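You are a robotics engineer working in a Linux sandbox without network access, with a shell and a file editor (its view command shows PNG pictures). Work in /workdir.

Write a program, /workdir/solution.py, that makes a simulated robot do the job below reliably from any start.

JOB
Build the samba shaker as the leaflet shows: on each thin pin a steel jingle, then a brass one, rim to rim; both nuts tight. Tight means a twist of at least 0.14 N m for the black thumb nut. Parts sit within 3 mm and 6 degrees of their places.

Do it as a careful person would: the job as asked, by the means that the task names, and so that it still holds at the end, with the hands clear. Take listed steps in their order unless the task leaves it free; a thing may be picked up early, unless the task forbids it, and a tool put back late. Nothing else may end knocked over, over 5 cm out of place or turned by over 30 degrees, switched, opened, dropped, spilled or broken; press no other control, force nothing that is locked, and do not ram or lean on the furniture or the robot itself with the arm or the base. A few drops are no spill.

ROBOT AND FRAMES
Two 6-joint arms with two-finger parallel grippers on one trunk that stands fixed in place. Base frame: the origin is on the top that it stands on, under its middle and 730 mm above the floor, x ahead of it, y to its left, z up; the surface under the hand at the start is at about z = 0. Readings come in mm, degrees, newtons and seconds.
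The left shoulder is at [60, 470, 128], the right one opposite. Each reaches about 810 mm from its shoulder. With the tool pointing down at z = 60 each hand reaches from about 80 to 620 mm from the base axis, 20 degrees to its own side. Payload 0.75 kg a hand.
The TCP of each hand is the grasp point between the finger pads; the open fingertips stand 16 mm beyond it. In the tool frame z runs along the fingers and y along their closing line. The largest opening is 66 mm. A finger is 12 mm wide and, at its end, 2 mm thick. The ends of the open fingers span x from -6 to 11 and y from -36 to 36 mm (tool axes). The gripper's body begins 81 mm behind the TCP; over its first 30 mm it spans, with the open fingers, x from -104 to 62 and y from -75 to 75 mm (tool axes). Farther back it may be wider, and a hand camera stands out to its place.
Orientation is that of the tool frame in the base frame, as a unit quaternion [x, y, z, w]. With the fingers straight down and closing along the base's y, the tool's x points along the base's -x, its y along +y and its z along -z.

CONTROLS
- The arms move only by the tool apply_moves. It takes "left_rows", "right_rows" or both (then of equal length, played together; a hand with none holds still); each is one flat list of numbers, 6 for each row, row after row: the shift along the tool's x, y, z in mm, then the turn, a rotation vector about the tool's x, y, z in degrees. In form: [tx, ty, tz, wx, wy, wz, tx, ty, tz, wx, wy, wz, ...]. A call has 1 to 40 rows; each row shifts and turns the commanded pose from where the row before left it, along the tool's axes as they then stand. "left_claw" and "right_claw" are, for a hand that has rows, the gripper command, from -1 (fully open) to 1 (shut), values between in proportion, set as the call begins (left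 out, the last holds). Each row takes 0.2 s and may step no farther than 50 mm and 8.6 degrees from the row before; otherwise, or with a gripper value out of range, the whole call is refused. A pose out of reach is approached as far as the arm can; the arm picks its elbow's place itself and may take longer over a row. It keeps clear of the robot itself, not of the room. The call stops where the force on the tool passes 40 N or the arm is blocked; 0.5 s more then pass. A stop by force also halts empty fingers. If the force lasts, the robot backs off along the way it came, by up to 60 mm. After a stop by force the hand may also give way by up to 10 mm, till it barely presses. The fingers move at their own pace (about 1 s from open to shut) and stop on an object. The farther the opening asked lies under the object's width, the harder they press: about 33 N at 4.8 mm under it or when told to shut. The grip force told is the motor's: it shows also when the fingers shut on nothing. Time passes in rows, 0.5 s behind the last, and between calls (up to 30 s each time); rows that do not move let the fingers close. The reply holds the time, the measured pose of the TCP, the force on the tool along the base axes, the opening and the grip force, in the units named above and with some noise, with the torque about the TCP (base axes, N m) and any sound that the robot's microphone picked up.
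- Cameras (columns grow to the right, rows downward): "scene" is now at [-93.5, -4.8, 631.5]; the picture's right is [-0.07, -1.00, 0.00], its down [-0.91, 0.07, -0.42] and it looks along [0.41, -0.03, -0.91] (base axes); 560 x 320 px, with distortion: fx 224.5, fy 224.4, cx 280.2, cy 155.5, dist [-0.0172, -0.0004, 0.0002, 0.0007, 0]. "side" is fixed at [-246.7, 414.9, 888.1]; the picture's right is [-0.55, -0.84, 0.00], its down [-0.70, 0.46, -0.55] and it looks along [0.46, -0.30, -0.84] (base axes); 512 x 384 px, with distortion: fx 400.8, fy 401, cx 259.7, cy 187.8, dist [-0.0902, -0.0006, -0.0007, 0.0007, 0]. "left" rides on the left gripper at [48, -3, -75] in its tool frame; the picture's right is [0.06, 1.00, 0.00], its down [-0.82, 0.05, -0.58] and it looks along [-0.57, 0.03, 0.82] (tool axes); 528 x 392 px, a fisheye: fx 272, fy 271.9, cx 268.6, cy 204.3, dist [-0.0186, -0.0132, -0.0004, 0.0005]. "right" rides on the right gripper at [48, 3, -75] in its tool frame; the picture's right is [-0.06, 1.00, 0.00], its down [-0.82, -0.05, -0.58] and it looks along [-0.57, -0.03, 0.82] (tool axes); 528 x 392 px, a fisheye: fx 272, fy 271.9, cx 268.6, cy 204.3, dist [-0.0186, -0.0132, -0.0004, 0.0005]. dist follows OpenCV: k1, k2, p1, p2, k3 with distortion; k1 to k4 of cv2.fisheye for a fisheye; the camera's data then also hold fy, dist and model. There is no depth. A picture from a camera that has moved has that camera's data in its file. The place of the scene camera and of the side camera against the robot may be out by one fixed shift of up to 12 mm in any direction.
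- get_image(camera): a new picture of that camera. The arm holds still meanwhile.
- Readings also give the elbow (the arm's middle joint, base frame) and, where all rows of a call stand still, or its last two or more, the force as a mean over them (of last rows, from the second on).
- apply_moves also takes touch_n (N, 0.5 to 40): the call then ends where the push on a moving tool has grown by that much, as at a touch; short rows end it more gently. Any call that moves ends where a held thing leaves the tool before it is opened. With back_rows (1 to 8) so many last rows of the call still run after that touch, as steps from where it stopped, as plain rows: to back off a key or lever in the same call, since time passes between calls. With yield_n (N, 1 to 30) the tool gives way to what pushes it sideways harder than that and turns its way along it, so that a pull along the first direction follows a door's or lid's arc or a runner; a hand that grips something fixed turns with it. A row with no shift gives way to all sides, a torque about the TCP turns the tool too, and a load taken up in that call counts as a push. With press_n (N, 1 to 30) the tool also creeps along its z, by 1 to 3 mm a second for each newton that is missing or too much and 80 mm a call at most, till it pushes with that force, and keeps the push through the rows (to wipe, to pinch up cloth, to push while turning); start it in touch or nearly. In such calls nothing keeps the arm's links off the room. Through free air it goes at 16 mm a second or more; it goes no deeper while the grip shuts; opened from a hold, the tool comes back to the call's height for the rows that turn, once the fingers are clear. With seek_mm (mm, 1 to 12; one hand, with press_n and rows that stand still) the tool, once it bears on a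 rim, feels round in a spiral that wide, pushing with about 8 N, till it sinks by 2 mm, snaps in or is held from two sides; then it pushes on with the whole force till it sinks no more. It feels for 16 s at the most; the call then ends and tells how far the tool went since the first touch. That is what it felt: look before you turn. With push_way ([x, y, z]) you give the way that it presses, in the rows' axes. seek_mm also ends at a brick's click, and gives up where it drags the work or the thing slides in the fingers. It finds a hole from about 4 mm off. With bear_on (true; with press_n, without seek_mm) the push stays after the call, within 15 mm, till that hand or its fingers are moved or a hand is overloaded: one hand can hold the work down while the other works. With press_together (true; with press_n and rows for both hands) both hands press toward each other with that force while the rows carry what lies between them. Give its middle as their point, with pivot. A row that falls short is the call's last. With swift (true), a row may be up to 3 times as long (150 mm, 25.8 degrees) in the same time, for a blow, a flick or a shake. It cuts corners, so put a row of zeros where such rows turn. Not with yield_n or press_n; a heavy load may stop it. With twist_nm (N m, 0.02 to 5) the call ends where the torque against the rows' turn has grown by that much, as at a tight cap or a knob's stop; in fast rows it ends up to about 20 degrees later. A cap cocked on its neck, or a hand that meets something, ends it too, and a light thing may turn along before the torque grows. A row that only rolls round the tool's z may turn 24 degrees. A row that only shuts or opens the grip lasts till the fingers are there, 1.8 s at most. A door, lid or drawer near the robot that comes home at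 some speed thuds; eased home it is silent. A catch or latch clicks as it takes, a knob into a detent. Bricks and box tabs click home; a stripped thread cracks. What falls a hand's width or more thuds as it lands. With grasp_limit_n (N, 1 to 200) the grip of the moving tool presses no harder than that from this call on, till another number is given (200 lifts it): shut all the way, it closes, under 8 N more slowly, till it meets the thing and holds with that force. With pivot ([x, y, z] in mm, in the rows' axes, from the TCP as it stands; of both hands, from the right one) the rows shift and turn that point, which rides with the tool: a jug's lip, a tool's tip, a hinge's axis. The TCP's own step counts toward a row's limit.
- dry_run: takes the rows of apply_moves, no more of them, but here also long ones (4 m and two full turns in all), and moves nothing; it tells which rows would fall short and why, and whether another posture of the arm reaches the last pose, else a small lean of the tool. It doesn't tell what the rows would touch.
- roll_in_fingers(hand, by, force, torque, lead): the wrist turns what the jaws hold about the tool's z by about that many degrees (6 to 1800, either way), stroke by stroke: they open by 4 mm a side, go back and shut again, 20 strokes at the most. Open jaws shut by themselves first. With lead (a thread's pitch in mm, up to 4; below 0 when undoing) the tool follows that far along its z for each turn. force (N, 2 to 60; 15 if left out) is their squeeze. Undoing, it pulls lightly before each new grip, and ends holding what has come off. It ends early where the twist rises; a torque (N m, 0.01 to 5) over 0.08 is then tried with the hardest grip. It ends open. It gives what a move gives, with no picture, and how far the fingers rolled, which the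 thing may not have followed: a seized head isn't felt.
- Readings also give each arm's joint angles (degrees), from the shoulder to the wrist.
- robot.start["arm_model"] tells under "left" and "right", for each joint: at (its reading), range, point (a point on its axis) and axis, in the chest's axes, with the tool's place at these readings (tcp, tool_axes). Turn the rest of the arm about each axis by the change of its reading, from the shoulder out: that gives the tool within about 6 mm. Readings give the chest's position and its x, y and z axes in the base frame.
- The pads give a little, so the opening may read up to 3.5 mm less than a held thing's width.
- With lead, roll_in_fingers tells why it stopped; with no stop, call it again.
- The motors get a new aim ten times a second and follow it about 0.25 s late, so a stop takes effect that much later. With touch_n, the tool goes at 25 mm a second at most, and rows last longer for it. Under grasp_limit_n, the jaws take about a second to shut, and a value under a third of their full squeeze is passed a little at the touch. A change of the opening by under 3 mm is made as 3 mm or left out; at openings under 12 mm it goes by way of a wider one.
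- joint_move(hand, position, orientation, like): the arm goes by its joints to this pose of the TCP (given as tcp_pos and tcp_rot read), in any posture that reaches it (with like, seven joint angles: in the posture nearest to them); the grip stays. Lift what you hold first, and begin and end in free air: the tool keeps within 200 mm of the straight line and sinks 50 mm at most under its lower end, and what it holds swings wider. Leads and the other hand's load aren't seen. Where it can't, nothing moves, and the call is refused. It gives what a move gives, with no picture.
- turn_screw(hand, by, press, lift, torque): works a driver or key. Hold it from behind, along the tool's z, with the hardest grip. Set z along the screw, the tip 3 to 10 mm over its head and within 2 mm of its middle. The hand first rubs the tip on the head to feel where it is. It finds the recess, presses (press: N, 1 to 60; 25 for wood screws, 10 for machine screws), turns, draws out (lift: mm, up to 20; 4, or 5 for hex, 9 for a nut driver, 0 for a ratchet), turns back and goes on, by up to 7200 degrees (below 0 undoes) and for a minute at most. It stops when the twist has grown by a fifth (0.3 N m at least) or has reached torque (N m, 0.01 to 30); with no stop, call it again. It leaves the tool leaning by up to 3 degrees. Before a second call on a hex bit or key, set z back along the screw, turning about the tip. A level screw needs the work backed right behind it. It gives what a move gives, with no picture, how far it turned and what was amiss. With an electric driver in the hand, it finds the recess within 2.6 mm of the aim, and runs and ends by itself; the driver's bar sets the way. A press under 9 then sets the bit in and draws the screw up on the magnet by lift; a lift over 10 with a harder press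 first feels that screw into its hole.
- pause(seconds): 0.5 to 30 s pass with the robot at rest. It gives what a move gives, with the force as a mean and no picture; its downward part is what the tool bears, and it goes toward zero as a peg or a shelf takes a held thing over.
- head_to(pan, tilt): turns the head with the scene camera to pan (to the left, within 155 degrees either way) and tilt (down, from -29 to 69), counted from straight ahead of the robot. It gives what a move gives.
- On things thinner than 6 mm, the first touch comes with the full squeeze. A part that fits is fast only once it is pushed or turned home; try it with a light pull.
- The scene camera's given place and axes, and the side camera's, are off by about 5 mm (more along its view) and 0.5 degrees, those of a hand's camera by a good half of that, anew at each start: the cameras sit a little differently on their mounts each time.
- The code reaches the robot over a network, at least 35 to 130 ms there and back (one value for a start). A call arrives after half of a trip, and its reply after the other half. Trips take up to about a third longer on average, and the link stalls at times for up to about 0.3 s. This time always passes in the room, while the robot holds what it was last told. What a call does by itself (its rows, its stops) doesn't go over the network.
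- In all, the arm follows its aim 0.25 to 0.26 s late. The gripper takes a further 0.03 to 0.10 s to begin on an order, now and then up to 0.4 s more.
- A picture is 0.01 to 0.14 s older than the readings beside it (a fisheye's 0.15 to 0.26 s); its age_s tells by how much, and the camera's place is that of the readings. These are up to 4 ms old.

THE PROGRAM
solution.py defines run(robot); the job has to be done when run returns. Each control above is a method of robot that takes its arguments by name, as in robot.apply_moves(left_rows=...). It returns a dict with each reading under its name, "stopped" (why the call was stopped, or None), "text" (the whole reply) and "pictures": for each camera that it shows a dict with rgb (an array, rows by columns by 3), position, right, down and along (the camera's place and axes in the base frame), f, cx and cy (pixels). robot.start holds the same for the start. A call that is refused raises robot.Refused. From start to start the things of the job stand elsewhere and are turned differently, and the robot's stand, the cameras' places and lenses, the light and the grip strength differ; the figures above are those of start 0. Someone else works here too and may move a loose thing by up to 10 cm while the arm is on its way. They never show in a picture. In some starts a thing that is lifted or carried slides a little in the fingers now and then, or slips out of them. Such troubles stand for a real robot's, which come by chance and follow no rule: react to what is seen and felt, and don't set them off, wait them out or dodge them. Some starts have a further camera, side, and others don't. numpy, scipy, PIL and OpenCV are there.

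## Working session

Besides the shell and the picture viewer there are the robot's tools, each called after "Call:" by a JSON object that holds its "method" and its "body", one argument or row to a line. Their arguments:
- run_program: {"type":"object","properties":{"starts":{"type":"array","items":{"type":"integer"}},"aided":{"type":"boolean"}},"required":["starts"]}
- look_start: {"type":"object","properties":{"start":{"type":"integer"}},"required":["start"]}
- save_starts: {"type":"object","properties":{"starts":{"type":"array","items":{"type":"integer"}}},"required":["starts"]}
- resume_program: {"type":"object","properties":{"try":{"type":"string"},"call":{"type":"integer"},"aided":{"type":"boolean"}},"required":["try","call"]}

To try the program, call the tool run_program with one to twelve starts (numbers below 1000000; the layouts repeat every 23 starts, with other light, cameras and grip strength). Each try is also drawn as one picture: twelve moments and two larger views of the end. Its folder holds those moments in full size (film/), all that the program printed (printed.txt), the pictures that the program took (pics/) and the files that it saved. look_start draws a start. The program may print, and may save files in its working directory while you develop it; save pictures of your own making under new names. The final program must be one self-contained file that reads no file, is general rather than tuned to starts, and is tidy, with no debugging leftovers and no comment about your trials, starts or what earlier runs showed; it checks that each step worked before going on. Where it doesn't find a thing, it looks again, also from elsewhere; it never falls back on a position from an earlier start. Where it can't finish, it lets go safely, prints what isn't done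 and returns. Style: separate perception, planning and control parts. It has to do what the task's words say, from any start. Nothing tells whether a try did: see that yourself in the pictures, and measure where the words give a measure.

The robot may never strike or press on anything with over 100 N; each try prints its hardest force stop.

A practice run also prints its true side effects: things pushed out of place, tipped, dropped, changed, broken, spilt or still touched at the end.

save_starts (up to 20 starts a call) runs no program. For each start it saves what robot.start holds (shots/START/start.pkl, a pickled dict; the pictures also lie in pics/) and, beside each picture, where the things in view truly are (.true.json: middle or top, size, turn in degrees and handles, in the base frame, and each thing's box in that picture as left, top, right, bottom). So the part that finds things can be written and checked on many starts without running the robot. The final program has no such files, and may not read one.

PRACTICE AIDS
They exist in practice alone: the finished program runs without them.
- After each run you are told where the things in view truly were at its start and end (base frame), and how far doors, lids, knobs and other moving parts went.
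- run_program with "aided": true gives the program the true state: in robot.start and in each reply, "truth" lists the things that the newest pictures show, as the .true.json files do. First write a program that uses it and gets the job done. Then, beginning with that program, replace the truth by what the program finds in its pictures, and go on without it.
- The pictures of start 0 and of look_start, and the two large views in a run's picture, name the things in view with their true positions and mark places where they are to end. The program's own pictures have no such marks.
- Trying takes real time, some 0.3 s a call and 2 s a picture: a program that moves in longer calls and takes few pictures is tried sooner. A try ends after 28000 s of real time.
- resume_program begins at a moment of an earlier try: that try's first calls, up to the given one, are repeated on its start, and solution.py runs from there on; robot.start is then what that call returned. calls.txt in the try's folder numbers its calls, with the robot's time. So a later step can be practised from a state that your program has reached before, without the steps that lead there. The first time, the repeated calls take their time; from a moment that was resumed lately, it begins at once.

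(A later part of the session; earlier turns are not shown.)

```bash
cd /workdir && cat src/c_things.py
```

```text
# ======================================================================================
# PERCEPTION: what the things look like, and the estimate of where everything is
# ======================================================================================

THIN_PINS = (-95.0, -40.0, 40.0, 95.0)
STUDS = (-135.0, 135.0)
PIN_TOP, STUD_TOP, BAR_TOP, RAIL_TOP, THREAD_START = 50.0, 63.0, 12.0, 52.0, 57.4
HANDLE_MIDDLE, PITCH = 195.0, 1.0
PEGS = [(x, y) for x in (-39.0, 39.0) for y in (-39.0, 39.0)]
FINGERTIP = 16.2


class Kind:
    """A sort of thing: its size, the shapes that it is known by, and others that only take room.

    It looks the same after a turn by `period`; a pin enters it at the height `mouth`."""

    def __init__(self, name, size, shapes, extras=(), period=0.0, mouth=0.0):
        self.name, self.shape, self.shapes, self.extras = name, shapes[0], shapes, list(extras)
        self.length, self.width, self.height = size
        self.period, self.mouth = period, mouth


def pin_shape(x, radius, top):
    return Shape(lathe((radius, BAR_TOP), (radius, top)) + (x, 0, 0), "grey")


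FRAME = Kind("frame", (310, 36, BAR_TOP),
             [Shape(box(154.8, 18, BAR_TOP, 2), "green")]
             + [Shape(box(40, 14, 19.8, 3.3) + (x, 0, 0), "black") for x in (-HANDLE_MIDDLE, HANDLE_MIDDLE)],
             [pin_shape(x, 2, PIN_TOP) for x in THIN_PINS] + [pin_shape(0, 3, PIN_TOP)]
             + [pin_shape(x, 3, STUD_TOP) for x in STUDS], period=np.pi)
RAIL = Kind("rail", (310, 36, 10),
            [Shape(box(154.9, 17.8, 10, 0.3), "yellow",
                   [(x, 0, 10, 3.7) for x in (0,) + STUDS] + [(x, 0, 10, 3.1) for x in THIN_PINS])], period=np.pi)
BOARD = Kind("peg board", (136, 136, 10), [Shape(box(68, 68, 10, 1.5), "wood")], period=np.pi / 2)
STEEL = Kind("steel jingle", (46, 46, 7), [Shape(lathe((23, 6.9), (23, 7)), "grey", [(0, 0, 0.5, 3)])])
BRASS = Kind("brass jingle", (46, 46, 7), [Shape(lathe((23, 0), (22, 4), (19, 7)), "yellow", [(0, 0, 6.5, 3)])],
             mouth=6.0)
SPACER = Kind("spacer", (16, 16, 30), [Shape(lathe((8, 0), (8, 30)), "red")])
NUT = Kind("thumb nut", (22, 22, 19), [Shape(lathe((11, 9), (11, 19)), "black")])
LEAFLET = Kind("leaflet", (420, 193, 265),
               [Shape([(x, y, z) for x in (-210, 210) for y, z in ((0, 0), (135, 265), (193, 0))], "grey")],
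               period=2 * np.pi)
PEG_LEVELS = {STEEL: 24.0, BRASS: 19.0}


def finger_shapes(opening, whole):
    """The two fingers in the tool frame: their tips, or the room that they take as a whole."""
    corners = [(-1.07, -0.22, FINGERTIP), (8.93, -0.22, FINGERTIP), (8.93, 1.56, FINGERTIP),
               (-8.81, 1.86, -6), (13.2, 1.86, -6), (13.2, 11.7, -6)]
    if whole:
        corners += [(-28, 7, -62), (24, 7, -62), (24, 45, -50), (-28, 60, -62)]
    corners = np.array(corners) + (0, opening / 2, 0)
    return [Shape(corners * (1, side, 1), "black") for side in (-1, 1)]


class Estimate:
    """Named groups of unknowns with their joint uncertainty (an extended Kalman filter)."""

    def __init__(self):
        self.values, self.covariance = np.zeros(0), np.zeros((0, 0))
        self.slots, self.first_sigmas = {}, {}

    def __getitem__(self, key):
        return self.values[self.slots[key]]

    def reset(self, key, values, sigmas):
        if key not in self.slots:
            self.slots[key] = np.arange(len(sigmas)) + len(self.values)
            self.values = np.pad(self.values, (0, len(sigmas)))
            self.covariance = np.pad(self.covariance, (0, len(sigmas)))
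        slots = self.slots[key]
        self.values[slots] = values
        self.covariance[slots] = self.covariance[:, slots] = 0
        self.first_sigmas[key] = sigmas
        self.loosen(key, sigmas)

    def doubt_all(self):
        """Keeps the values as a first guess but forgets how sure they were."""
        for key, sigmas in self.first_sigmas.items():
            self.reset(key, self[key], sigmas)

    def loosen(self, key, sigmas):
        self.covariance[self.slots[key], self.slots[key]] += np.square(sigmas)

    def fade(self, key, kept, sigmas):
        """Forgets part of what is known about unknowns that wander round zero."""
        slots = self.slots[key]
        self.values[slots] *= kept
        self.covariance[slots] *= kept
        self.covariance[:, slots] *= kept
        self.loosen(key, np.sqrt(1 - kept ** 2) * np.asarray(sigmas))

    def _slopes(self, predict, keys):
        base, slopes = predict(), np.zeros((6, len(self.values)))
        for slot in np.concatenate([self.slots[key] for key in keys]):
            self.values[slot] += 1e-5
            slopes[:, slot] = step_between(base, predict()) / 1e-5
            self.values[slot] -= 1e-5
        return slopes

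    def spread(self, predict, keys):
        """Covariance of a pose that is predicted from the unknowns."""
        slopes = self._slopes(predict, keys)
        return slopes @ self.covariance @ slopes.T

    def fuse(self, predict, keys, seen, information, gradient, floor):
        """Takes in that a predicted pose was measured; floor is the least error of that measure."""
        damping = np.eye(6) - information @ np.linalg.inv(information + np.linalg.inv(floor))
        information, gradient = damping @ information, damping @ gradient
        before = self.values.copy()
        for _ in range(2):
            slopes = self._slopes(predict, keys)
            miss = step_between(seen, predict()) + slopes @ (before - self.values)
            cross = self.covariance @ slopes.T
            gain = cross @ np.linalg.inv(np.eye(6) + information @ slopes @ cross)
            self.values = before + gain @ (gradient - information @ miss)
        self.covariance = self.covariance - gain @ information @ cross.T
        self.covariance = (self.covariance + self.covariance.T) / 2


class Thing:
    """A thing that stands upright on the table or on another thing."""

    def __init__(self, estimate, kind):
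        self.estimate, self.kind = estimate, kind
        self.parent, self.level, self.known, self.held = None, 0.0, False, False

    def put(self, x, y, yaw=0.0, level=0.0, parent=None, sigma=30.0):
        self.parent, self.level, self.known = parent, level, True
        self.estimate.reset(self, (x, y, yaw), (sigma, sigma, sigma / 160 if self.kind.period else 0))

    @property
    def keys(self):
        return [self] + (self.parent.keys if self.parent else [])

    @property
    def pose(self):
        own = flat_pose(*self.estimate[self], z=self.level)
        return self.parent.pose @ own if self.parent else own

    @property
    def top(self):
        return self.pose[2, 3] + self.kind.height


class Chain:
    """The kinematics of one arm, as its readings have them and as they truly are."""

    JOINTS = [0, 1, 3, 4, 5, 6]
    WRIST = 200.0
    DRIFT = np.r_[0.45, 0.45, 0.45, np.radians([0.1, 0.1, 0.1])]

    def __init__(self, estimate, start, side):
        model, chest = start["arm_model"][side], np.array(start["chest position"]) * UP
        self.estimate = estimate
        self.rest = np.radians(model["at"])[self.JOINTS]
        self.points = np.array(model["point"])[self.JOINTS] + chest
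        self.axes = unit(np.array(model["axis"])[self.JOINTS])
        self.tool = pose(model["tcp"] + chest, nearest_rotation(np.array(model["tool_axes"]).T))
        self.shoulder, self.roll = self.points[1], np.eye(6)[5] * np.sign(self.axes[5] @ self.tool[:3, 2])
        self.keys = [(side, name) for name in ("offsets", "sag", "stand", "drift")]
        sigmas = (np.radians([0.6, 1.5, 1.5, 2.2, 2.2, 4]), np.radians([0.7, 0.7, 0.7, 0.7]),
                  np.r_[3, 3, 3, np.radians([0.5, 0.5, 0])], self.DRIFT)
        for key, sigma in zip(self.keys, sigmas):
            estimate.reset(key, 0, sigma)
        self._seen_at, self._loads = self.rest, (None, None)

    def forward(self, joints):
        frame = np.eye(4)
        for axis, point, angle in zip(self.axes, self.points, joints - self.rest):
            rotation = turn(axis * angle)
            frame = frame @ pose(point - rotation @ point, rotation)
        return frame @ self.tool

    def jacobian(self, joints):
        """The step of the tool, in its own axes, for a turn of each joint."""
        base = self.forward(joints)
        return np.array([step_between(base, self.forward(joints + 1e-5 * e)) for e in np.eye(6)]).T / 1e-5

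    def solve(self, goal, joints, forward=None):
        """Joint angles near the given ones that put the tool at a goal."""
        for _ in range(30):
            miss = step_between((forward or self.forward)(joints), goal)
            change = np.linalg.lstsq(self.jacobian(joints), miss, rcond=None)[0]
            joints = joints + change / max(1, abs(change).max() / 0.3)
            if abs(change).max() < 2e-4:
                break
        return joints

    def reconcile(self, tool, joints):
        """The joint angles that agree best with the tool's reading and with their own coarse ones."""
        weights = np.array([20, 20, 20, 900, 900, 900])
        slopes = np.vstack([self.jacobian(joints) * weights[:, None], 1400 * np.eye(6)])
        misses = np.r_[step_between(self.forward(joints), tool) * weights, np.zeros(6)]
        return joints + np.linalg.lstsq(slopes, misses, rcond=None)[0]

    def aim_point(self, joints, point, target, heading):
        """Joint angles, with elbow and forearm kept, that put a tool's point at a target and turn it like a pose."""
        joints, used = joints.copy(), [0, 1, 4, 5]
        for _ in range(2):
            tool, jacobian = self.true_tool(joints), self.jacobian(joints)
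            spins = tool[:3, :3] @ jacobian[3:]
            slopes = np.vstack([tool[:3, :3] @ jacobian[:3] + np.cross(spins.T, tool[:3, :3] @ point).T, spins[2]])
            miss = np.r_[target - place(tool, point), turn_vector(heading[:3, :3] @ tool[:3, :3].T)[2]]
            joints[used] += np.linalg.solve(slopes[:, used], miss)
        return joints

    def posture(self, tool):
        """The joint angles, elbow up, at which the tool truly has a pose."""
        x, y, _ = place(tool, (0, 0, -self.WRIST)) - self.shoulder
        seed = np.array([self.axes[0, 2] * np.arctan2(y, x), 0.2, 1.5, 0, 1.4, 0])
        return wrapped(self.solve(tool, seed, self.true_tool))

    def true_tool(self, joints):
        offsets, sag, stand, drift = (self.estimate[key] for key in self.keys)
        bent = joints + offsets + np.r_[0, sag, 0] * self.load(joints)
        foot = pose(self.shoulder * (1, 1, 0))
        return stepped(stepped(foot, stand) @ inverse(foot) @ self.forward(bent), drift)

    def load(self, joints):
        """How heavily the hand's weight bears on each joint."""
        if self._loads[0] is not joints:
            heights = [place(self.forward(joints + 1e-5 * e), (0, 0, -110))[2] for e in np.eye(7, 6)]
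            self._loads = joints, (heights[6] - np.array(heights[:6])) / 1e-5 / 500
        return self._loads[1]

    def arrive(self, joints):
        """Notes that the arm is looked at in a new posture, where its small errors differ."""
        way = np.linalg.norm((joints - self._seen_at) * (1, 1, 1, 1, 1, 0.3))
        self.estimate.fade(self.keys[3], np.exp(-0.05 - way / 0.8), self.DRIFT)
        self._seen_at = joints
```

```bash
cd /workdir && cat src/d_world.py
```

```text
class View:
    """A picture, the camera's pose as the estimate has it, and what rides in front of the camera."""

    def __init__(self, picture, camera, keys, riders=(), joints=None):
        self.picture, self.camera, self.keys = picture, camera, keys
        self.riders, self.joints, self.found = list(riders), joints, {}

    def aim(self, covers=()):
        """Brings the picture up to date with the estimate and hides what may cover a thing."""
        picture = self.picture
        picture.camera, picture.free = self.camera(), picture.lit.copy()
        for shape, where in self.riders:
            picture.hide(shape, where())
        for thing, shapes in covers:
            where = thing.pose
            for shape in shapes:
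                picture.hide(shape, where, 2)
        return picture


class World:
    """The things of the job, and how pictures tell where they are."""

    FIXED_CAMERA = np.r_[8, 8, 9, np.radians([0.5, 0.5, 0.5])]

    def __init__(self):
        self.estimate = Estimate()
        self.leaflet, self.frame, self.rail = (Thing(self.estimate, k) for k in (LEAFLET, FRAME, RAIL))
        self.boards = [Thing(self.estimate, BOARD) for _ in range(2)]
        counts = {STEEL: 4, BRASS: 4, SPACER: 3, NUT: 2}
        self.parts = [self.rail] + [Thing(self.estimate, k) for k, n in counts.items() for _ in range(n)]
        self.everything = [self.leaflet, self.frame] + self.boards + self.parts

    @property
    def things(self):
        return [t for t in self.everything if t.known and (t.parent is None or t.parent.known)]

    def fixed_view(self, name, data):
        picture = Picture(data)
        if name not in self.estimate.slots:
            self.estimate.reset(name, 0, self.FIXED_CAMERA)
        return View(picture, lambda: stepped(picture.told, self.estimate[name]), [name])

    def _covers(self, thing):
        others = [t for t in self.things if t is not thing and t is not self.leaflet]
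        top = thing.top if thing.known else thing.kind.height
        covers = [(t, [t.kind.shape]) for t in others if t.top > top + 1 and t.pose[2, 3] < top + 60]
        if self.frame.known and thing.parent is not self.frame:
            covers.append((self.frame, FRAME.extras))
        return covers

    def measure(self, view, thing):
        """Fits a thing where it is expected: True if it is there, False if not, None if unseen."""
        def predict():
            return inverse(view.camera()) @ thing.pose

        keys, picture = view.keys + thing.keys, view.aim()
        outlines = [shape.silhouette(thing.pose, picture.camera, 0.05)[0] for shape in thing.kind.shapes]
        if not picture.shows(picture.pixels(np.vstack(outlines))).any():
            return None
        picture = view.aim(self._covers(thing))
        distance = np.linalg.norm(predict()[:3, 3])
        floor = np.diag(np.r_[[0.12 + distance / 1200] * 3, [0.002 if thing.kind.period else 0.05] * 3] ** 2)
        spread = self.estimate.spread(predict, keys) + floor
        doubt = np.sqrt(np.trace(spread[:3, :3]) + spread[5, 5] * (thing.kind.length / 2) ** 2)
        size = picture.focal[0] * max(thing.kind.width, 30) / distance
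        reach = np.clip(2.5 * doubt * picture.focal[0] / distance + 3, 5, max(size, 5))
        fit = Fit(picture, thing.kind.shapes, thing.pose, 4 * spread, reach)
        if fit.shown < (24 if thing.kind.period else 12):
            return None
        self.last_fit = fit
        if fit.support < 0.5 or picture.coverage(thing.kind.shapes, fit.pose) < 0.33:
            return False
        if fit.ends_shown >= 6 and fit.ends_matched < 0.35 * fit.ends_shown:
            return False
        seen = inverse(picture.camera) @ fit.pose
        surprise = step_between(predict(), seen)
        if surprise @ np.linalg.solve(spread, surprise) > 20:
            if thing.kind.period and (fit.shown < 70 or fit.support < 0.75):
                return None
            self.estimate.loosen(thing, abs(surprise[[0, 1, 5]]) + np.hypot(*surprise[:2]) * np.array([1, 1, 0]))
        self.estimate.fuse(predict, keys, seen, fit.information, fit.gradient, floor)
        return True

    def refresh(self, view):
        """Measures the large things that a view shows, which also corrects the camera's pose."""
        marks = [t for t in self.boards + [self.rail, self.frame] if t.known and t.parent is None]
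        marks += [t for t in self.things if t.parent is self.frame and t.kind in (SPACER, RAIL)]
        return {thing: self.measure(view, thing) for thing in marks}

    def shows_frame(self, view):
        """Whether a refreshed view has borne out the frame's place."""
        return any(found and self.frame in (thing, thing.parent) for thing, found in view.found.items())

    def sits_well(self, view, part):
        step = self.inspect(view, part)
        return step is not None and np.hypot(*step[:2]) < 3 and abs(step[2]) < 3.5

    def inspect(self, view, part):
        """How a part is seen to sit against its place, as a step; None if it isn't near there."""
        picture = view.aim(self._covers(part))
        spread = np.diag(np.r_[2.5, 2.5, 2, 0.08, 0.08, 0.02] ** 2)
        fit = Fit(picture, [part.kind.shape], part.pose, spread, 12)
        self.last_fit = fit
        if fit.shown >= 12 and fit.support > 0.5 and picture.coverage(part.kind.shapes, fit.pose) > 0.33:
            return step_between(part.pose, fit.pose)
        return None

    def search(self, view, thing):
        """Looks all over a picture for a thing that stands on the table."""
        before = thing.pose if thing in self.estimate.slots else None
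        thing.known = False
        kind, level = (RAIL, self.rail.level) if thing is self.rail.parent else (thing.kind, 0.0)
        for x, y, yaw in self._blobs(view, kind, level):
            if before is not None and thing.kind.period:
                yaw = yaw_of(before) + wrapped(yaw - yaw_of(before), thing.kind.period)
            thing.put(x, y, yaw)
            if self.measure(view, thing):
                return True
            thing.known = False
        return False

    def _blobs(self, view, kind, level):
        """Places of patches that have a kind's colour and size and belong to no known thing."""
        middle = level + kind.height / 2
        alike = [(t, [s for s in t.kind.shapes + t.kind.extras
                      if s.material == kind.shape.material or t is self.leaflet]) for t in self.things]
        picture = view.aim(alike)
        mask = ((picture.materials[kind.shape.material] > 0.5) & (picture.free > 0)).astype(np.uint8)
        outlines = [c[:, 0] for c in cv2.findContours(mask, cv2.RETR_EXTERNAL, cv2.CHAIN_APPROX_NONE)[0]]
        outlines = [c for c in outlines if len(c) > 7 and on_table(picture.on_level(c, middle)).all()]
        if kind is FRAME and outlines:
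            outlines.append(np.vstack(outlines))
        found = []
        for outline in outlines:
            spots = picture.on_level(outline, middle)[:, :2].astype(np.float32)
            (x, y), (length, width), angle = cv2.minAreaRect(spots)
            yaw = np.radians(angle + 90 * (width > length)) * bool(kind.period)
            expected = picture.region(kind.shape, flat_pose(x, y, yaw, level)).sum()
            ratio = (cv2.contourArea(cv2.convexHull(outline)) + len(outline) / 2) / max(expected, 1)
            if kind.period:
                plausible = 0.7 < max(length, width) / kind.length < 1.3
            else:
                plausible = picture.backdrop(kind.shape, flat_pose(x, y)) > 0.4
            if plausible and 0.4 < ratio < 1.8:
                found.append((abs(np.log(ratio)), x, y, yaw))
        return [entry[1:] for entry in sorted(found)]

    def find_leaflet(self, view):
        picture = view.aim()
        across = np.linspace(-200, 200, 15)
        inside = [(x, 6, 12) for x in across] + [(x, z / 2, z) for x in (-198, 198) for z in (25, 50, 75)]
        outside = [(x, -12, 0) for x in across] + [(x, z / 2, z) for x in (-222, 222) for z in (0, 10, 20)]
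        places = np.mgrid[300:800:8, -330:330:10, 0:1].reshape(3, -1).T
        best = (0.5,)
        for yaw in np.radians(np.arange(-110, -69, 4)):
            points = place(flat_pose(0, 0, yaw), inside + outside) + places[:, None]
            grey = sample(picture.materials["grey"], picture.pixels(points))
            scores = grey[:, :len(inside)].mean(1) - grey[:, len(inside):].mean(1)
            best = max(best, (scores.max(), *places[scores > scores.max() - 0.02].mean(0)[:2], yaw))
        if len(best) > 1:
            self.leaflet.put(*best[1:])

    def find_jingles(self, view):
        """Notes the jingles that lie on the boards' pegs."""
        picture = view.aim()
        for board in (b for b in self.boards if b.known):
            for (kind, level), peg in itertools.product(PEG_LEVELS.items(), PEGS):
                where = board.pose @ flat_pose(*peg, z=level)
                spare = [t for t in self.parts if t.kind is kind and not t.known and not t.held]
                taken = any(np.linalg.norm(t.pose[:2, 3] - where[:2, 3]) < 20 for t in self.things)
                if spare and not taken and picture.coverage(kind.shapes, where) > 0.5:
                    spare[0].put(*peg, level=level, parent=board, sigma=0.7)

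    def survey(self, view):
        """Checks the loose things against an overview and looks for those that are missing."""
        if not self.leaflet.known:
            self.find_leaflet(view)
        self.find_missing(view, check=True)

    def find_missing(self, view, check=False):
        loose = [t for t in self.everything[1:] if t.parent is not self.frame and not t.held]
        for large in (True, False):
            group = [t for t in loose if bool(t.kind.period) == large]
            for thing in (t for t in group if t.known and check):
                thing.known = self.measure(view, thing) is not False
            if not large:
                self.find_jingles(view)
            for thing in (t for t in group if not t.known):
                self.search(view, thing)


def on_table(spots):
    """Which spots lie on the part of the table where things may be."""
    x, y = spots[..., 0], spots[..., 1]
    return (x > -180) & (x < 760) & (abs(y) < 720) & (np.hypot(x, y) > 35) & (np.hypot(x - 60, abs(y) - 470) > 85)


class HandEye:
    """The camera on one hand: its views of the table, of the fingers and of what they hold."""

    MOUNT = np.r_[2.5, 2.5, 2.5, np.radians([0.35, 0.35, 0.35])]

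    def __init__(self, estimate, chain, side, reading, data):
        self.estimate, self.chain, self.key = estimate, chain, (side, "mount")
        first = Picture(data)
        self.told_mount, self.table = inverse(reading) @ first.told, first.table
        estimate.reset(self.key, 0, self.MOUNT)

    def mount(self):
        return stepped(self.told_mount, self.estimate[self.key])

    def view(self, data, joints, opening):
        self.chain.arrive(joints)
        fingers = [(shape, lambda: self.chain.true_tool(joints)) for shape in finger_shapes(opening, True)]
        return View(Picture(data, self.table), lambda: self.chain.true_tool(joints) @ self.mount(),
                    self.chain.keys + [self.key], fingers, joints)

    def measure_fingers(self, view, opening):
        """Learns from the fingertips' outlines where the camera sits on the hand."""
        def predict():
            return inverse(self.mount())

        picture = view.picture
        picture.camera, picture.free = self.mount(), picture.lit.copy()
        floor = np.diag(np.r_[0.25, 0.25, 0.35, [0.004] * 3] ** 2)
        spread = self.estimate.spread(predict, [self.key]) + floor
        fit = Fit(picture, finger_shapes(opening, False), np.eye(4), spread, 20)
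        if fit.support > 0.5:
            self.estimate.fuse(predict, [self.key], predict() @ fit.pose, fit.information, fit.gradient, floor)
        return fit.support > 0.5

    def measure_load(self, view, shape, hold, opening):
        """How a part lies in the tool frame: near where it was held, unless it has clearly slid; None if askew."""
        picture = view.picture
        picture.camera, picture.free = self.mount(), picture.lit.copy()
        for finger in finger_shapes(opening, True):
            picture.hide(finger, np.eye(4), 2)
        near, far = (Fit(picture, [shape], hold, np.diag(np.square(sigmas)), 18)
                     for sigmas in ((1, 0.5, 0.5, 0.01, 0.015, 0.01), (4, 1, 4, 0.04, 0.15, 0.04)))
        self.last_hold = near, far
        if far.support > max(0.6, near.support + 0.2):
            return far.pose
        if near.support > 0.6:
            return near.pose
        return hold if near.support > 0.25 else None
```

```bash
cd /workdir && cat src/e_plan.py src/f_arm.py
```

```text
# ======================================================================================
# PLANNING: grasps, clearances and routes
# ======================================================================================

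TOOL_DOWN = np.diag([-1.0, 1.0, -1.0])
REACH = 586.0
CLEAR_HEIGHT = 84.0
TILTS = np.radians([0, 7, 13, 19, 25])


class Grip:
    """Where a kind of part is gripped: at which height, by which point of the tool, and how wide."""

    def __init__(self, height, tool_point, width, opening):
        self.height, self.tool_point = height, np.array(tool_point, float)
        self.width, self.opening = width, opening

    def depth(self, kind):
        """How far the fingertips reach down beside the part."""
        return kind.height - self.height + FINGERTIP - self.tool_point[2]


GRIPS = {STEEL: Grip(4.5, (3.5, 0, 10.5), 46, 60), BRASS: Grip(2.5, (3.5, 0, 10.7), 46, 60),
         SPACER: Grip(21, (3.5, 0, 9), 16, 34), RAIL: Grip(5, (4, 0, 12.5), 36, 54),
         NUT: Grip(14.5, (0, 0, 10), 22, 40), FRAME: Grip(10, (4, 0, 10), 28, 48)}


def tool_pose(point, heading, tilt=0.0, tool_point=(0, 0, 0)):
    """The tool over a point, its camera looking along heading and its fingers leaning that way."""
    rotation = turn(UP * heading) @ turn((0, -tilt, 0)) @ TOOL_DOWN
    return pose(point - rotation @ tool_point, rotation)


def heading_of(tool):
    return float(np.arctan2(tool[1, 1], tool[0, 1]) - np.pi / 2)


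def grasp_pose(kind, where, heading, tilt):
    """The tool's pose for gripping a part, with the fingertips just off the table at the lowest."""
    grip = GRIPS[kind]
    tool = tool_pose(where[:3, 3] + UP * grip.height, heading, tilt, grip.tool_point)
    lowest = place(tool, [(-1, 0, FINGERTIP), (9, 0, FINGERTIP)])[:, 2].min()
    return shifted(tool, UP * max(0, 1.2 - lowest))


def hand_points(opening):
    """Points on the surface of the fingers, the gripper's body and the wrist, in the tool frame."""
    points = []
    for back in (0, 4, 9, 15, 22, 30, 38, 47, 57, 68, 80):
        for x in np.linspace(-1 - 0.35 * back, 9 + 0.19 * back, 3 + back // 20):
            for y in opening / 2 + np.linspace(0, 2 + 0.45 * back, 2 + back // 20):
                points += [(x, y, FINGERTIP - back), (x, -y, FINGERTIP - back)]
    for z in (-81, -111):
        points += [(x, y, z) for x in np.linspace(-45, 45, 4) for y in np.linspace(-75, 75, 7)]
        points += [(x, y, z) for x in (-104, -75, 64) for y in (-30, 0, 30)]
    points += [(68, y, -68) for y in (-22, 0, 22)]
    return np.vstack([points, lathe((50, -150), (45, -210))[::6]])


class Room:
    """What stands in the hands' way, as convex bodies."""

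    NORMALS = unit(np.vstack([lathe((1, 0))[::3], lathe((1, 0.51), (1, -0.3))[::6], [UP]]))
    ROBOT = [lathe((48, 0), (45, 55)), np.vstack([lathe((28, 0)), lathe((28, 560)) - (170, 0, 0)])] + [
        lathe(*profile) + (60, y, 0) for y in (-470, 470) for profile in (((112, 0), (112, 15)), ((62, 0), (62, 150)))]

    def __init__(self, things):
        bodies = [(np.eye(4), vertices) for vertices in self.ROBOT]
        for thing in things:
            where = thing.pose
            bodies += [(where, shape.vertices) for shape in thing.kind.shapes + thing.kind.extras]
        self.bodies = [(inverse(where), (vertices @ self.NORMALS.T).max(0)) for where, vertices in bodies]

    def clearance(self, points):
        """The least distance of each set of points (the last but one axis) from everything."""
        least = np.full(points.shape[:-2], 99.0)
        flat = points.reshape(-1, 3)
        middle = flat.mean(0)
        radius = np.linalg.norm(flat - middle, axis=1).max()
        for local, extents in self.bodies:
            if (place(local, middle) @ self.NORMALS.T - extents).max() < radius + 30:
                least = np.minimum(least, (place(local, points) @ self.NORMALS.T - extents).max(-1).min(-1))
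        return least


def within_reach(chain, tool):
    span = place(tool, (0, 0, -chain.WRIST)) - chain.shoulder
    return np.linalg.norm(span) < REACH and np.hypot(*span[:2]) > 105


def outward(chain, point):
    """The heading from an arm's shoulder to a point."""
    return float(np.arctan2(*(point - chain.shoulder)[1::-1]))


def carry_pose(tool, kind=None, hold=None):
    """The pose straight over a tool pose at which the fingers and their load clear everything."""
    lowest = place(tool, (4, 0, FINGERTIP + 3))[2]
    if kind is not None:
        lowest = min(lowest, (tool @ hold)[2, 3])
    return shifted(tool, UP * max(0, CLEAR_HEIGHT - lowest))


def best_grasp(chain, room, kind, where, tilt, opening):
    """The cost and heading of the best way to hold a part at a place; the cost may be infinite."""
    natural = outward(chain, where[:3, 3])
    headings = yaw_of(where) + np.array([0, np.pi]) if kind.period else natural + np.radians(np.arange(-135, 136, 15))
    options = []
    for heading in headings:
        tool = grasp_pose(kind, where, heading, tilt)
        roll = abs(wrapped(heading - natural))
        if roll < 2.6 and within_reach(chain, carry_pose(tool, kind, inverse(tool) @ where)):
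            options.append((roll, heading, tool))
    if not options:
        return np.inf, natural
    points = hand_points(opening)
    clearances = room.clearance(np.array([place(tool, points) for _, _, tool in options]))
    costs = [roll + 0.15 * max(0, 9 - gap) ** 2 + (np.inf if gap < -3 else 0)
             for (roll, _, _), gap in zip(options, clearances)]
    return min(costs), options[int(np.argmin(costs))][1]


def plan_lookout(chain, room, tool, frame):
    """The tool rolled about its axis so that the frame's bar runs across the camera's picture."""
    def cost(option):
        heading = heading_of(option)
        roll = abs(wrapped(heading - outward(chain, tool[:3, 3])))
        gap = room.clearance(place(option, hand_points(46)))
        return (3 * abs(np.cos(heading - yaw_of(frame))) + 0.5 * np.linalg.norm(step_between(tool, option))
                + 0.15 * max(0, 12 - gap) ** 2 + 10 * (roll > 2.6))

    return min((tool @ flat_pose(0, 0, angle) for angle in np.radians(np.arange(-120, 121, 10))), key=cost)


def plan_sweep(chain, room, where):
    """The headings between which the hand can roll round a nut, clockwise from the first."""
    headings = outward(chain, where[:3, 3]) + np.radians(np.arange(150, -151, -10))
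    gaps = room.clearance(np.array([place(grasp_pose(NUT, where, h, 0), hand_points(36)) for h in headings]))
    runs = [list(run) for free, run in itertools.groupby(range(len(gaps)), lambda i: gaps[i] > min(4, gaps.max() - 1))
            if free]
    widest = max(runs, key=len)
    return headings[widest[0]], headings[widest[-1]]


class Transfer:
    """One arm's way of taking a part from one place to another: its seat, or a spot on the table."""

    def __init__(self, cost=np.inf, arm=None, tilt=0.0, take=0.0, give=0.0):
        self.cost, self.arm, self.tilt, self.spot = cost, arm, tilt, None
        self.take_heading, self.give_heading = take, give


def held_pose(transfer, where):
    """The tool's pose that brings the held part upright to a place."""
    hold, tool = transfer.arm.hold, tool_pose(np.zeros(3), transfer.give_heading, transfer.tilt)
    axis = np.cross((tool @ hold)[:3, 2], UP)
    rotation = turn(unit(axis) * np.arcsin(np.linalg.norm(axis))) @ tool[:3, :3]
    if transfer.arm.load.kind.period:
        rotation = turn(UP * wrapped(yaw_of(where) - yaw_of(rotation @ hold[:3, :3]), np.pi)) @ rotation
    return pose(where[:3, 3] - rotation @ hold[:3, 3], rotation)


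def plan_transfer(arms, room, kind, source, target):
    best, grip = Transfer(), GRIPS[kind]
    for arm, tilt in itertools.product(arms, TILTS):
        strain = sum(np.linalg.norm(p[:3, 3] - arm.chain.shoulder) for p in (source, target)) / 400
        base = strain + (tilt / 0.22) ** 2
        if base < best.cost:
            giving, give = best_grasp(arm.chain, room, kind, target, tilt, grip.width + 8)
            taking, take = best_grasp(arm.chain, room, kind, source, tilt, grip.opening) if giving < np.inf else (0, 0)
            if base + taking + giving < best.cost:
                best = Transfer(base + taking + giving, arm, tilt, take, give)
    return best


def free_spots(room, kind, yaw, arms):
    """The poses on the table that best leave room round a part and suit the arms, each with its cost."""
    spots = np.mgrid[70:480:20, -300:301:20, 0:1].reshape(3, -1).T.astype(float)
    body = lathe((kind.width / 2, 1), (kind.width / 2, kind.height))[::4]
    body = np.vstack([body + (x, 0, 0) for x in np.linspace(-0.5, 0.5, 7) * (kind.length - kind.width)])
    gaps = room.clearance(spots[:, None] + place(flat_pose(0, 0, yaw), body))
    spans = np.max([np.linalg.norm(spots - arm.chain.shoulder * (1, 1, 0), axis=1) for arm in arms], 0)
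    ranks = np.maximum(spans, 520) + 4 * np.maximum(0, 35 - gaps)
    return [(flat_pose(*spots[i, :2], yaw), 0.1 * max(0, 30 - gaps[i])) for i in np.argsort(ranks)[:8] if gaps[i] > 10]


def plan_relay(arms, room, kind, source, target):
    """The first of two transfers that take a part to its place by way of a spot on the table."""
    best = Transfer()
    for spot, cost in free_spots(room, kind, yaw_of(source), arms):
        first = plan_transfer(arms, room, kind, source, spot)
        first.cost += plan_transfer(arms, room, kind, spot, target).cost + cost
        if first.cost < best.cost:
            best, first.spot = first, spot
    return best


def plan_set_down(transfer, room, target):
    """How to put a held part down where it can be gripped anew."""
    arm, kind, best = transfer.arm, transfer.arm.load.kind, Transfer()
    for spot, cost in free_spots(room, kind, yaw_of(target), [arm]):
        giving, heading = best_grasp(arm.chain, room, kind, spot, transfer.tilt, GRIPS[kind].opening)
        cost += giving + np.linalg.norm(spot[:3, 3] - target[:3, 3]) / 200
        if cost < best.cost:
            best = Transfer(cost, arm, transfer.tilt, give=heading)
            best.spot = spot
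    return best


def plan_route(chain, room, start, goal, points):
    """Postures from start to a goal pose, drawn in and raised as far as the room asks for."""
    end = chain.posture(goal)
    first = chain.true_tool(start)
    count = int(max(np.linalg.norm(goal[:3, 3] - first[:3, 3]) / 30, abs(end - start).max() / 0.1,
                    abs(end - start)[[0, 5]].sum() / 0.11, abs(end - start)[0] * 550 / 34)) + 1
    shares = np.arange(1, count + 1) / count
    guesses = [start + share * (end - start) for share in shares]
    best = None
    for pull, lift in ((0, 0), (0, 40), (50, 30), (110, 60)):
        tools = []
        for share, joints in zip(shares, guesses):
            tool, bulge = chain.true_tool(joints), min(1, 3 * share, 3 - 3 * share)
            tool[2, 3] = first[2, 3] + share * (goal[2, 3] - first[2, 3]) + lift * bulge
            inward = (chain.shoulder - tool[:3, 3]) * (1, 1, 0)
            tools.append(shifted(tool, unit(inward) * bulge * np.clip(np.linalg.norm(inward) - 200, 0, pull)))
        gaps = [room.clearance(place(tool, points)) for tool in tools]
        score = min(min(gaps), 12) - 20 * (lift > 0 and not all(within_reach(chain, t) for t in tools[:-1]))
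        if best is None or score > best[0] + 1:
            best = score, tools
        if score >= min(12, gaps[-1] - 1):
            break
    return [chain.solve(tool, joints, chain.true_tool) for tool, joints in zip(best[1], guesses)]


# ======================================================================================
# CONTROL: one arm, moved in its true pose with the joints' friction made up for
# ======================================================================================


class Mishap(Exception):
    """Something went otherwise than planned; the step can be tried again."""


class Unfinished(Exception):
    """A step of the job that can't be done."""


class Friction:
    """How far the command has to lead each joint, learnt as the arm moves.

    The lead is a sum of four terms: an offset, the sag under the load, and the play on the side to which
    the joint moves, without and with load. A joint that is to stay is held in the middle of its play."""

    GUESS = np.radians([[0, 0, 0.28, 0], [0.3, -1.5, 0.12, 0.65], [0.1, -0.8, 0.35, 0.35],
                        [0, 0, 0.15, 0], [-0.05, 0, 0.18, 0], [0, 0, 0.3, 0]])
    SIGMAS = np.radians([[0.15, 0, 0.1, 0], [0.3, 0.3, 0.1, 0.15], [0.3, 0.5, 0.12, 0.15],
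                         [0.1, 0, 0.04, 0], [0.1, 0, 0.04, 0], [0.15, 0, 0.1, 0]])
    SCATTER = np.radians([0.08, 0.15, 0.2, 0.12, 0.15, 0.1])

    def __init__(self, chain):
        self.chain, self.values = chain, self.GUESS.copy()
        self.covariance = np.array([np.diag(sigmas ** 2) for sigmas in self.SIGMAS])

    def _terms(self, joints, ways):
        loads = self.chain.load(joints)
        return np.c_[np.ones(6), loads, ways, ways * abs(loads)]

    def lead(self, joints, ways=np.zeros(6)):
        return (self._terms(joints, ways) * self.values).sum(1)

    def learn(self, command, joints, ways, last_step, moved):
        """Takes in where a move in free air has ended; a joint that stuck needs some more lead."""
        terms, miss = self._terms(joints, ways), command - joints - self.lead(joints, ways)
        miss = np.where(abs(moved) < 0.3 * abs(last_step), ways * np.maximum(miss * ways, self.SCATTER), miss)
        self.covariance[:, 0, 0] += (0.4 * self.SCATTER * abs(ways)) ** 2 + (0.004 * np.linalg.norm(moved[:3])) ** 2
        cross = np.einsum("jab,jb->ja", self.covariance, terms)
        noise = (self.SCATTER + 0.06 * abs(last_step)) ** 2
        gain = cross * (abs(ways) / ((cross * terms).sum(1) + noise))[:, None]
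        self.values += gain * np.clip(miss, -0.012, 0.012)[:, None]
        self.covariance -= gain[:, :, None] * cross[:, None]


class Arm:
    SHOULDER = np.eye(6)[1]

    def __init__(self, robot, side, estimate):
        self.robot, self.side, self.estimate = robot, side, estimate
        self.chain = Chain(estimate, robot.start, side)
        self.friction, self.eye = Friction(self.chain), None
        self.load, self.hold, self.askew = None, None, False
        self.note(robot.start)
        self.lose_step()

    def note(self, reply):
        """Takes the readings of a reply."""
        def read(name):
            return reply[f"{self.side}_{name}"]

        self.reading = pose(read("tcp_pos"), Rotation.from_quat(read("tcp_rot")).as_matrix())
        self.joints = self.chain.reconcile(self.reading, np.radians(read("joint angles"))[Chain.JOINTS])
        self.opening, self.force, self.twist = read("grip_width"), np.array(read("contact_force")), read("moment")[2]
        return reply

    @property
    def tool(self):
        return self.chain.true_tool(self.joints)

    @property
    def load_pose(self):
        return self.tool @ self.hold

    def look(self):
        """A view from the hand's camera, taken once the arm has come to rest."""
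        self.note(self.robot.pause(seconds=0.5))
        data = self.robot.get_image(camera=self.side)["pictures"][self.side]
        if self.eye is None:
            self.eye = HandEye(self.estimate, self.chain, self.side, self.reading, data)
        view = self.eye.view(data, self.joints, self.opening)
        if self.load is None and self.opening > 30:
            self.eye.measure_fingers(view, self.opening)
        return view

    def send(self, rows, opening=None, **options):
        options[f"{self.side}_rows"] = [float(v) for row in rows for v in np.r_[row[:3], np.degrees(row[3:])]]
        if opening is not None:
            options[f"{self.side}_claw"] = float(np.clip(1 - opening / 33, -1, 1))
        try:
            return self.note(self.robot.apply_moves(**options))
        except self.robot.Refused as refusal:
            self.lose_step()
            raise Mishap(refusal) from None

    def drive(self, postures, free=True, **options):
        """Moves through postures; `free` tells that nothing is touched on the way."""
        rows, start = [], self.joints
        for last, joints in zip([start] + postures, postures):
            ways = np.sign(joints - last) * (abs(joints - last) > 3e-4)
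            command = joints + self.friction.lead(joints, ways)
            step = step_between(self.chain.forward(self.command), self.chain.forward(command))
            count = int(max(np.linalg.norm(step[:3]) / 45, np.linalg.norm(step[3:]) / 0.135)) + 1
            tools = [self.chain.forward(c) for c in np.linspace(self.command, command, count + 1)]
            rows += [step_between(a, b) for a, b in zip(tools, tools[1:])]
            self.command = command
        for first in range(0, len(rows), 40):
            reply = self.send(rows[first:first + 40], **options)
            if reply["stopped"]:
                self.lose_step()
                raise Mishap(reply["stopped"])
        if free and self.in_step:
            self.friction.learn(self.command, self.joints, ways, joints - last, self.joints - start)
        elif free:
            self.command = self.joints + self.friction.lead(self.joints, ways)

    def lose_step(self):
        """Notes that the robot has changed the commanded pose by itself."""
        self.command, self.in_step = self.joints + self.friction.lead(self.joints), False

    def regain_step(self):
        """Sets the commanded pose anew, in free air."""
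        if not self.in_step:
            self.lose_step()
            tool = self.chain.forward(self.command)
            try:
                self.note(self.robot.joint_move(
                    hand=self.side, position=[float(v) for v in tool[:3, 3]],
                    orientation=[float(v) for v in Rotation.from_matrix(tool[:3, :3]).as_quat()]))
                self.in_step = True
            except self.robot.Refused as refusal:
                print(f"The {self.side} arm goes on from where it stands: {refusal}")

    def line(self, goal, pace=25.0, **options):
        """Moves straight to a pose, by about `pace` mm a row."""
        start, joints, postures = self.tool, self.joints, []
        step = step_between(start, goal)
        count = int(max(np.linalg.norm(step[:3]) / pace, np.linalg.norm(step[3:]) / 0.1)) + 1
        for share in np.arange(1, count + 1) / count:
            joints = self.chain.solve(stepped(start, share * step), joints, self.chain.true_tool)
            postures.append(joints)
        self.drive(postures, **options)

    def travel(self, room, goal, **options):
        """Rises clear of the things on the table and swings round to a pose."""
        self.rise()
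        points = hand_points(self.opening)
        if self.load is not None:
            points = np.vstack([points, place(self.hold, self.load.kind.shape.vertices[::4])])
        self.drive(plan_route(self.chain, room, self.joints, goal, points), **options)

    def rise(self):
        above = carry_pose(self.tool, self.load and self.load.kind, self.hold)
        if above[2, 3] > self.tool[2, 3] + 6:
            self.line(above)
        self.regain_step()

    def span(self):
        return np.linalg.norm((self.tool[:3, 3] - self.chain.shoulder)[:2])

    def poise(self, goal, height):
        """Moves to a place over a goal pose from which the shoulder alone lowers the tool into it."""
        joints = self.chain.solve(goal, self.joints, self.chain.true_tool)
        self.line(self.chain.true_tool(joints - self.SHOULDER * height / self.span()), 12)

    def corrections(self, goal, point, aside, height, yaw):
        """Joint turns that bring a point of the tool to its place in a goal pose close by.

        The sticky elbow is spared, and so is each joint whose share of the miss is within its tolerance."""
        change = self.chain.aim_point(self.joints, point, place(goal, point), goal) - self.joints
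        span = self.span()
        return change * (abs(change) > (aside / span, height / span, 1, 1, aside / Chain.WRIST, yaw))

    def settle(self, goal, point, aside=0.4, height=np.inf, yaw=0.05, tries=7):
        """Works a point of the tool onto its place in a goal pose or, with no tolerance of height, over it."""
        for _ in range(tries):
            change = self.corrections(goal, point, aside, height, yaw)
            if not change.any():
                return True
            self.drive([self.joints + change])
        return False

    def dip(self, goal, point, depth, yaw=0.05):
        """Lowers a point of the tool through its place in a goal pose and on by `depth`, unless it meets
        something; each step is so short that it presses with a few newtons only. Returns the depth reached."""
        def reached():
            return place(goal, point)[2] - place(self.tool, point)[2]

        stride = max(3.0, self.span() ** 2 / 41000)
        for _ in range(12):
            before = reached()
            if before > depth:
                break
            change = self.corrections(shifted(goal, -UP * max(0, before)), point, 0.7, np.inf, yaw)
            self.drive([self.joints + change + self.SHOULDER * stride / self.span()], free=False)
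            if reached() < before + 0.7:
                break
        return reached()

    def seek(self, width):
        """Feels round for the hole under a held part that bears on a pin, and pushes it home."""
        self.send([np.zeros(6)] * 2, press_n=4, seek_mm=width, push_way=[float(v) for v in -self.tool[2, :3]])
        self.lose_step()

    def roll(self, angle, pace=0.4, descent=0.0, **options):
        """Rolls the hand about its own axis, by at most `pace` a row; tells whether a twist stopped it."""
        count = int(abs(angle) / pace) + 1
        reply = self.send([np.r_[0, 0, descent, 0, 0, angle] / count] * count, **options)
        lower = self.chain.forward(self.command) @ pose(UP * descent)
        self.command = self.chain.solve(lower, self.command) + angle * self.chain.roll
        if reply["stopped"]:
            self.lose_step()
            if "torque" not in reply["stopped"]:
                raise Mishap(reply["stopped"])
        return bool(reply["stopped"])

    def grips(self, width):
        """Whether the shut fingers stand apart as they do on a thing of that width."""
        return abs(self.opening - width + 1.5) < 3.5

    def set_opening(self, opening, **options):
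        self.send([np.zeros(6)], opening, **options)
```

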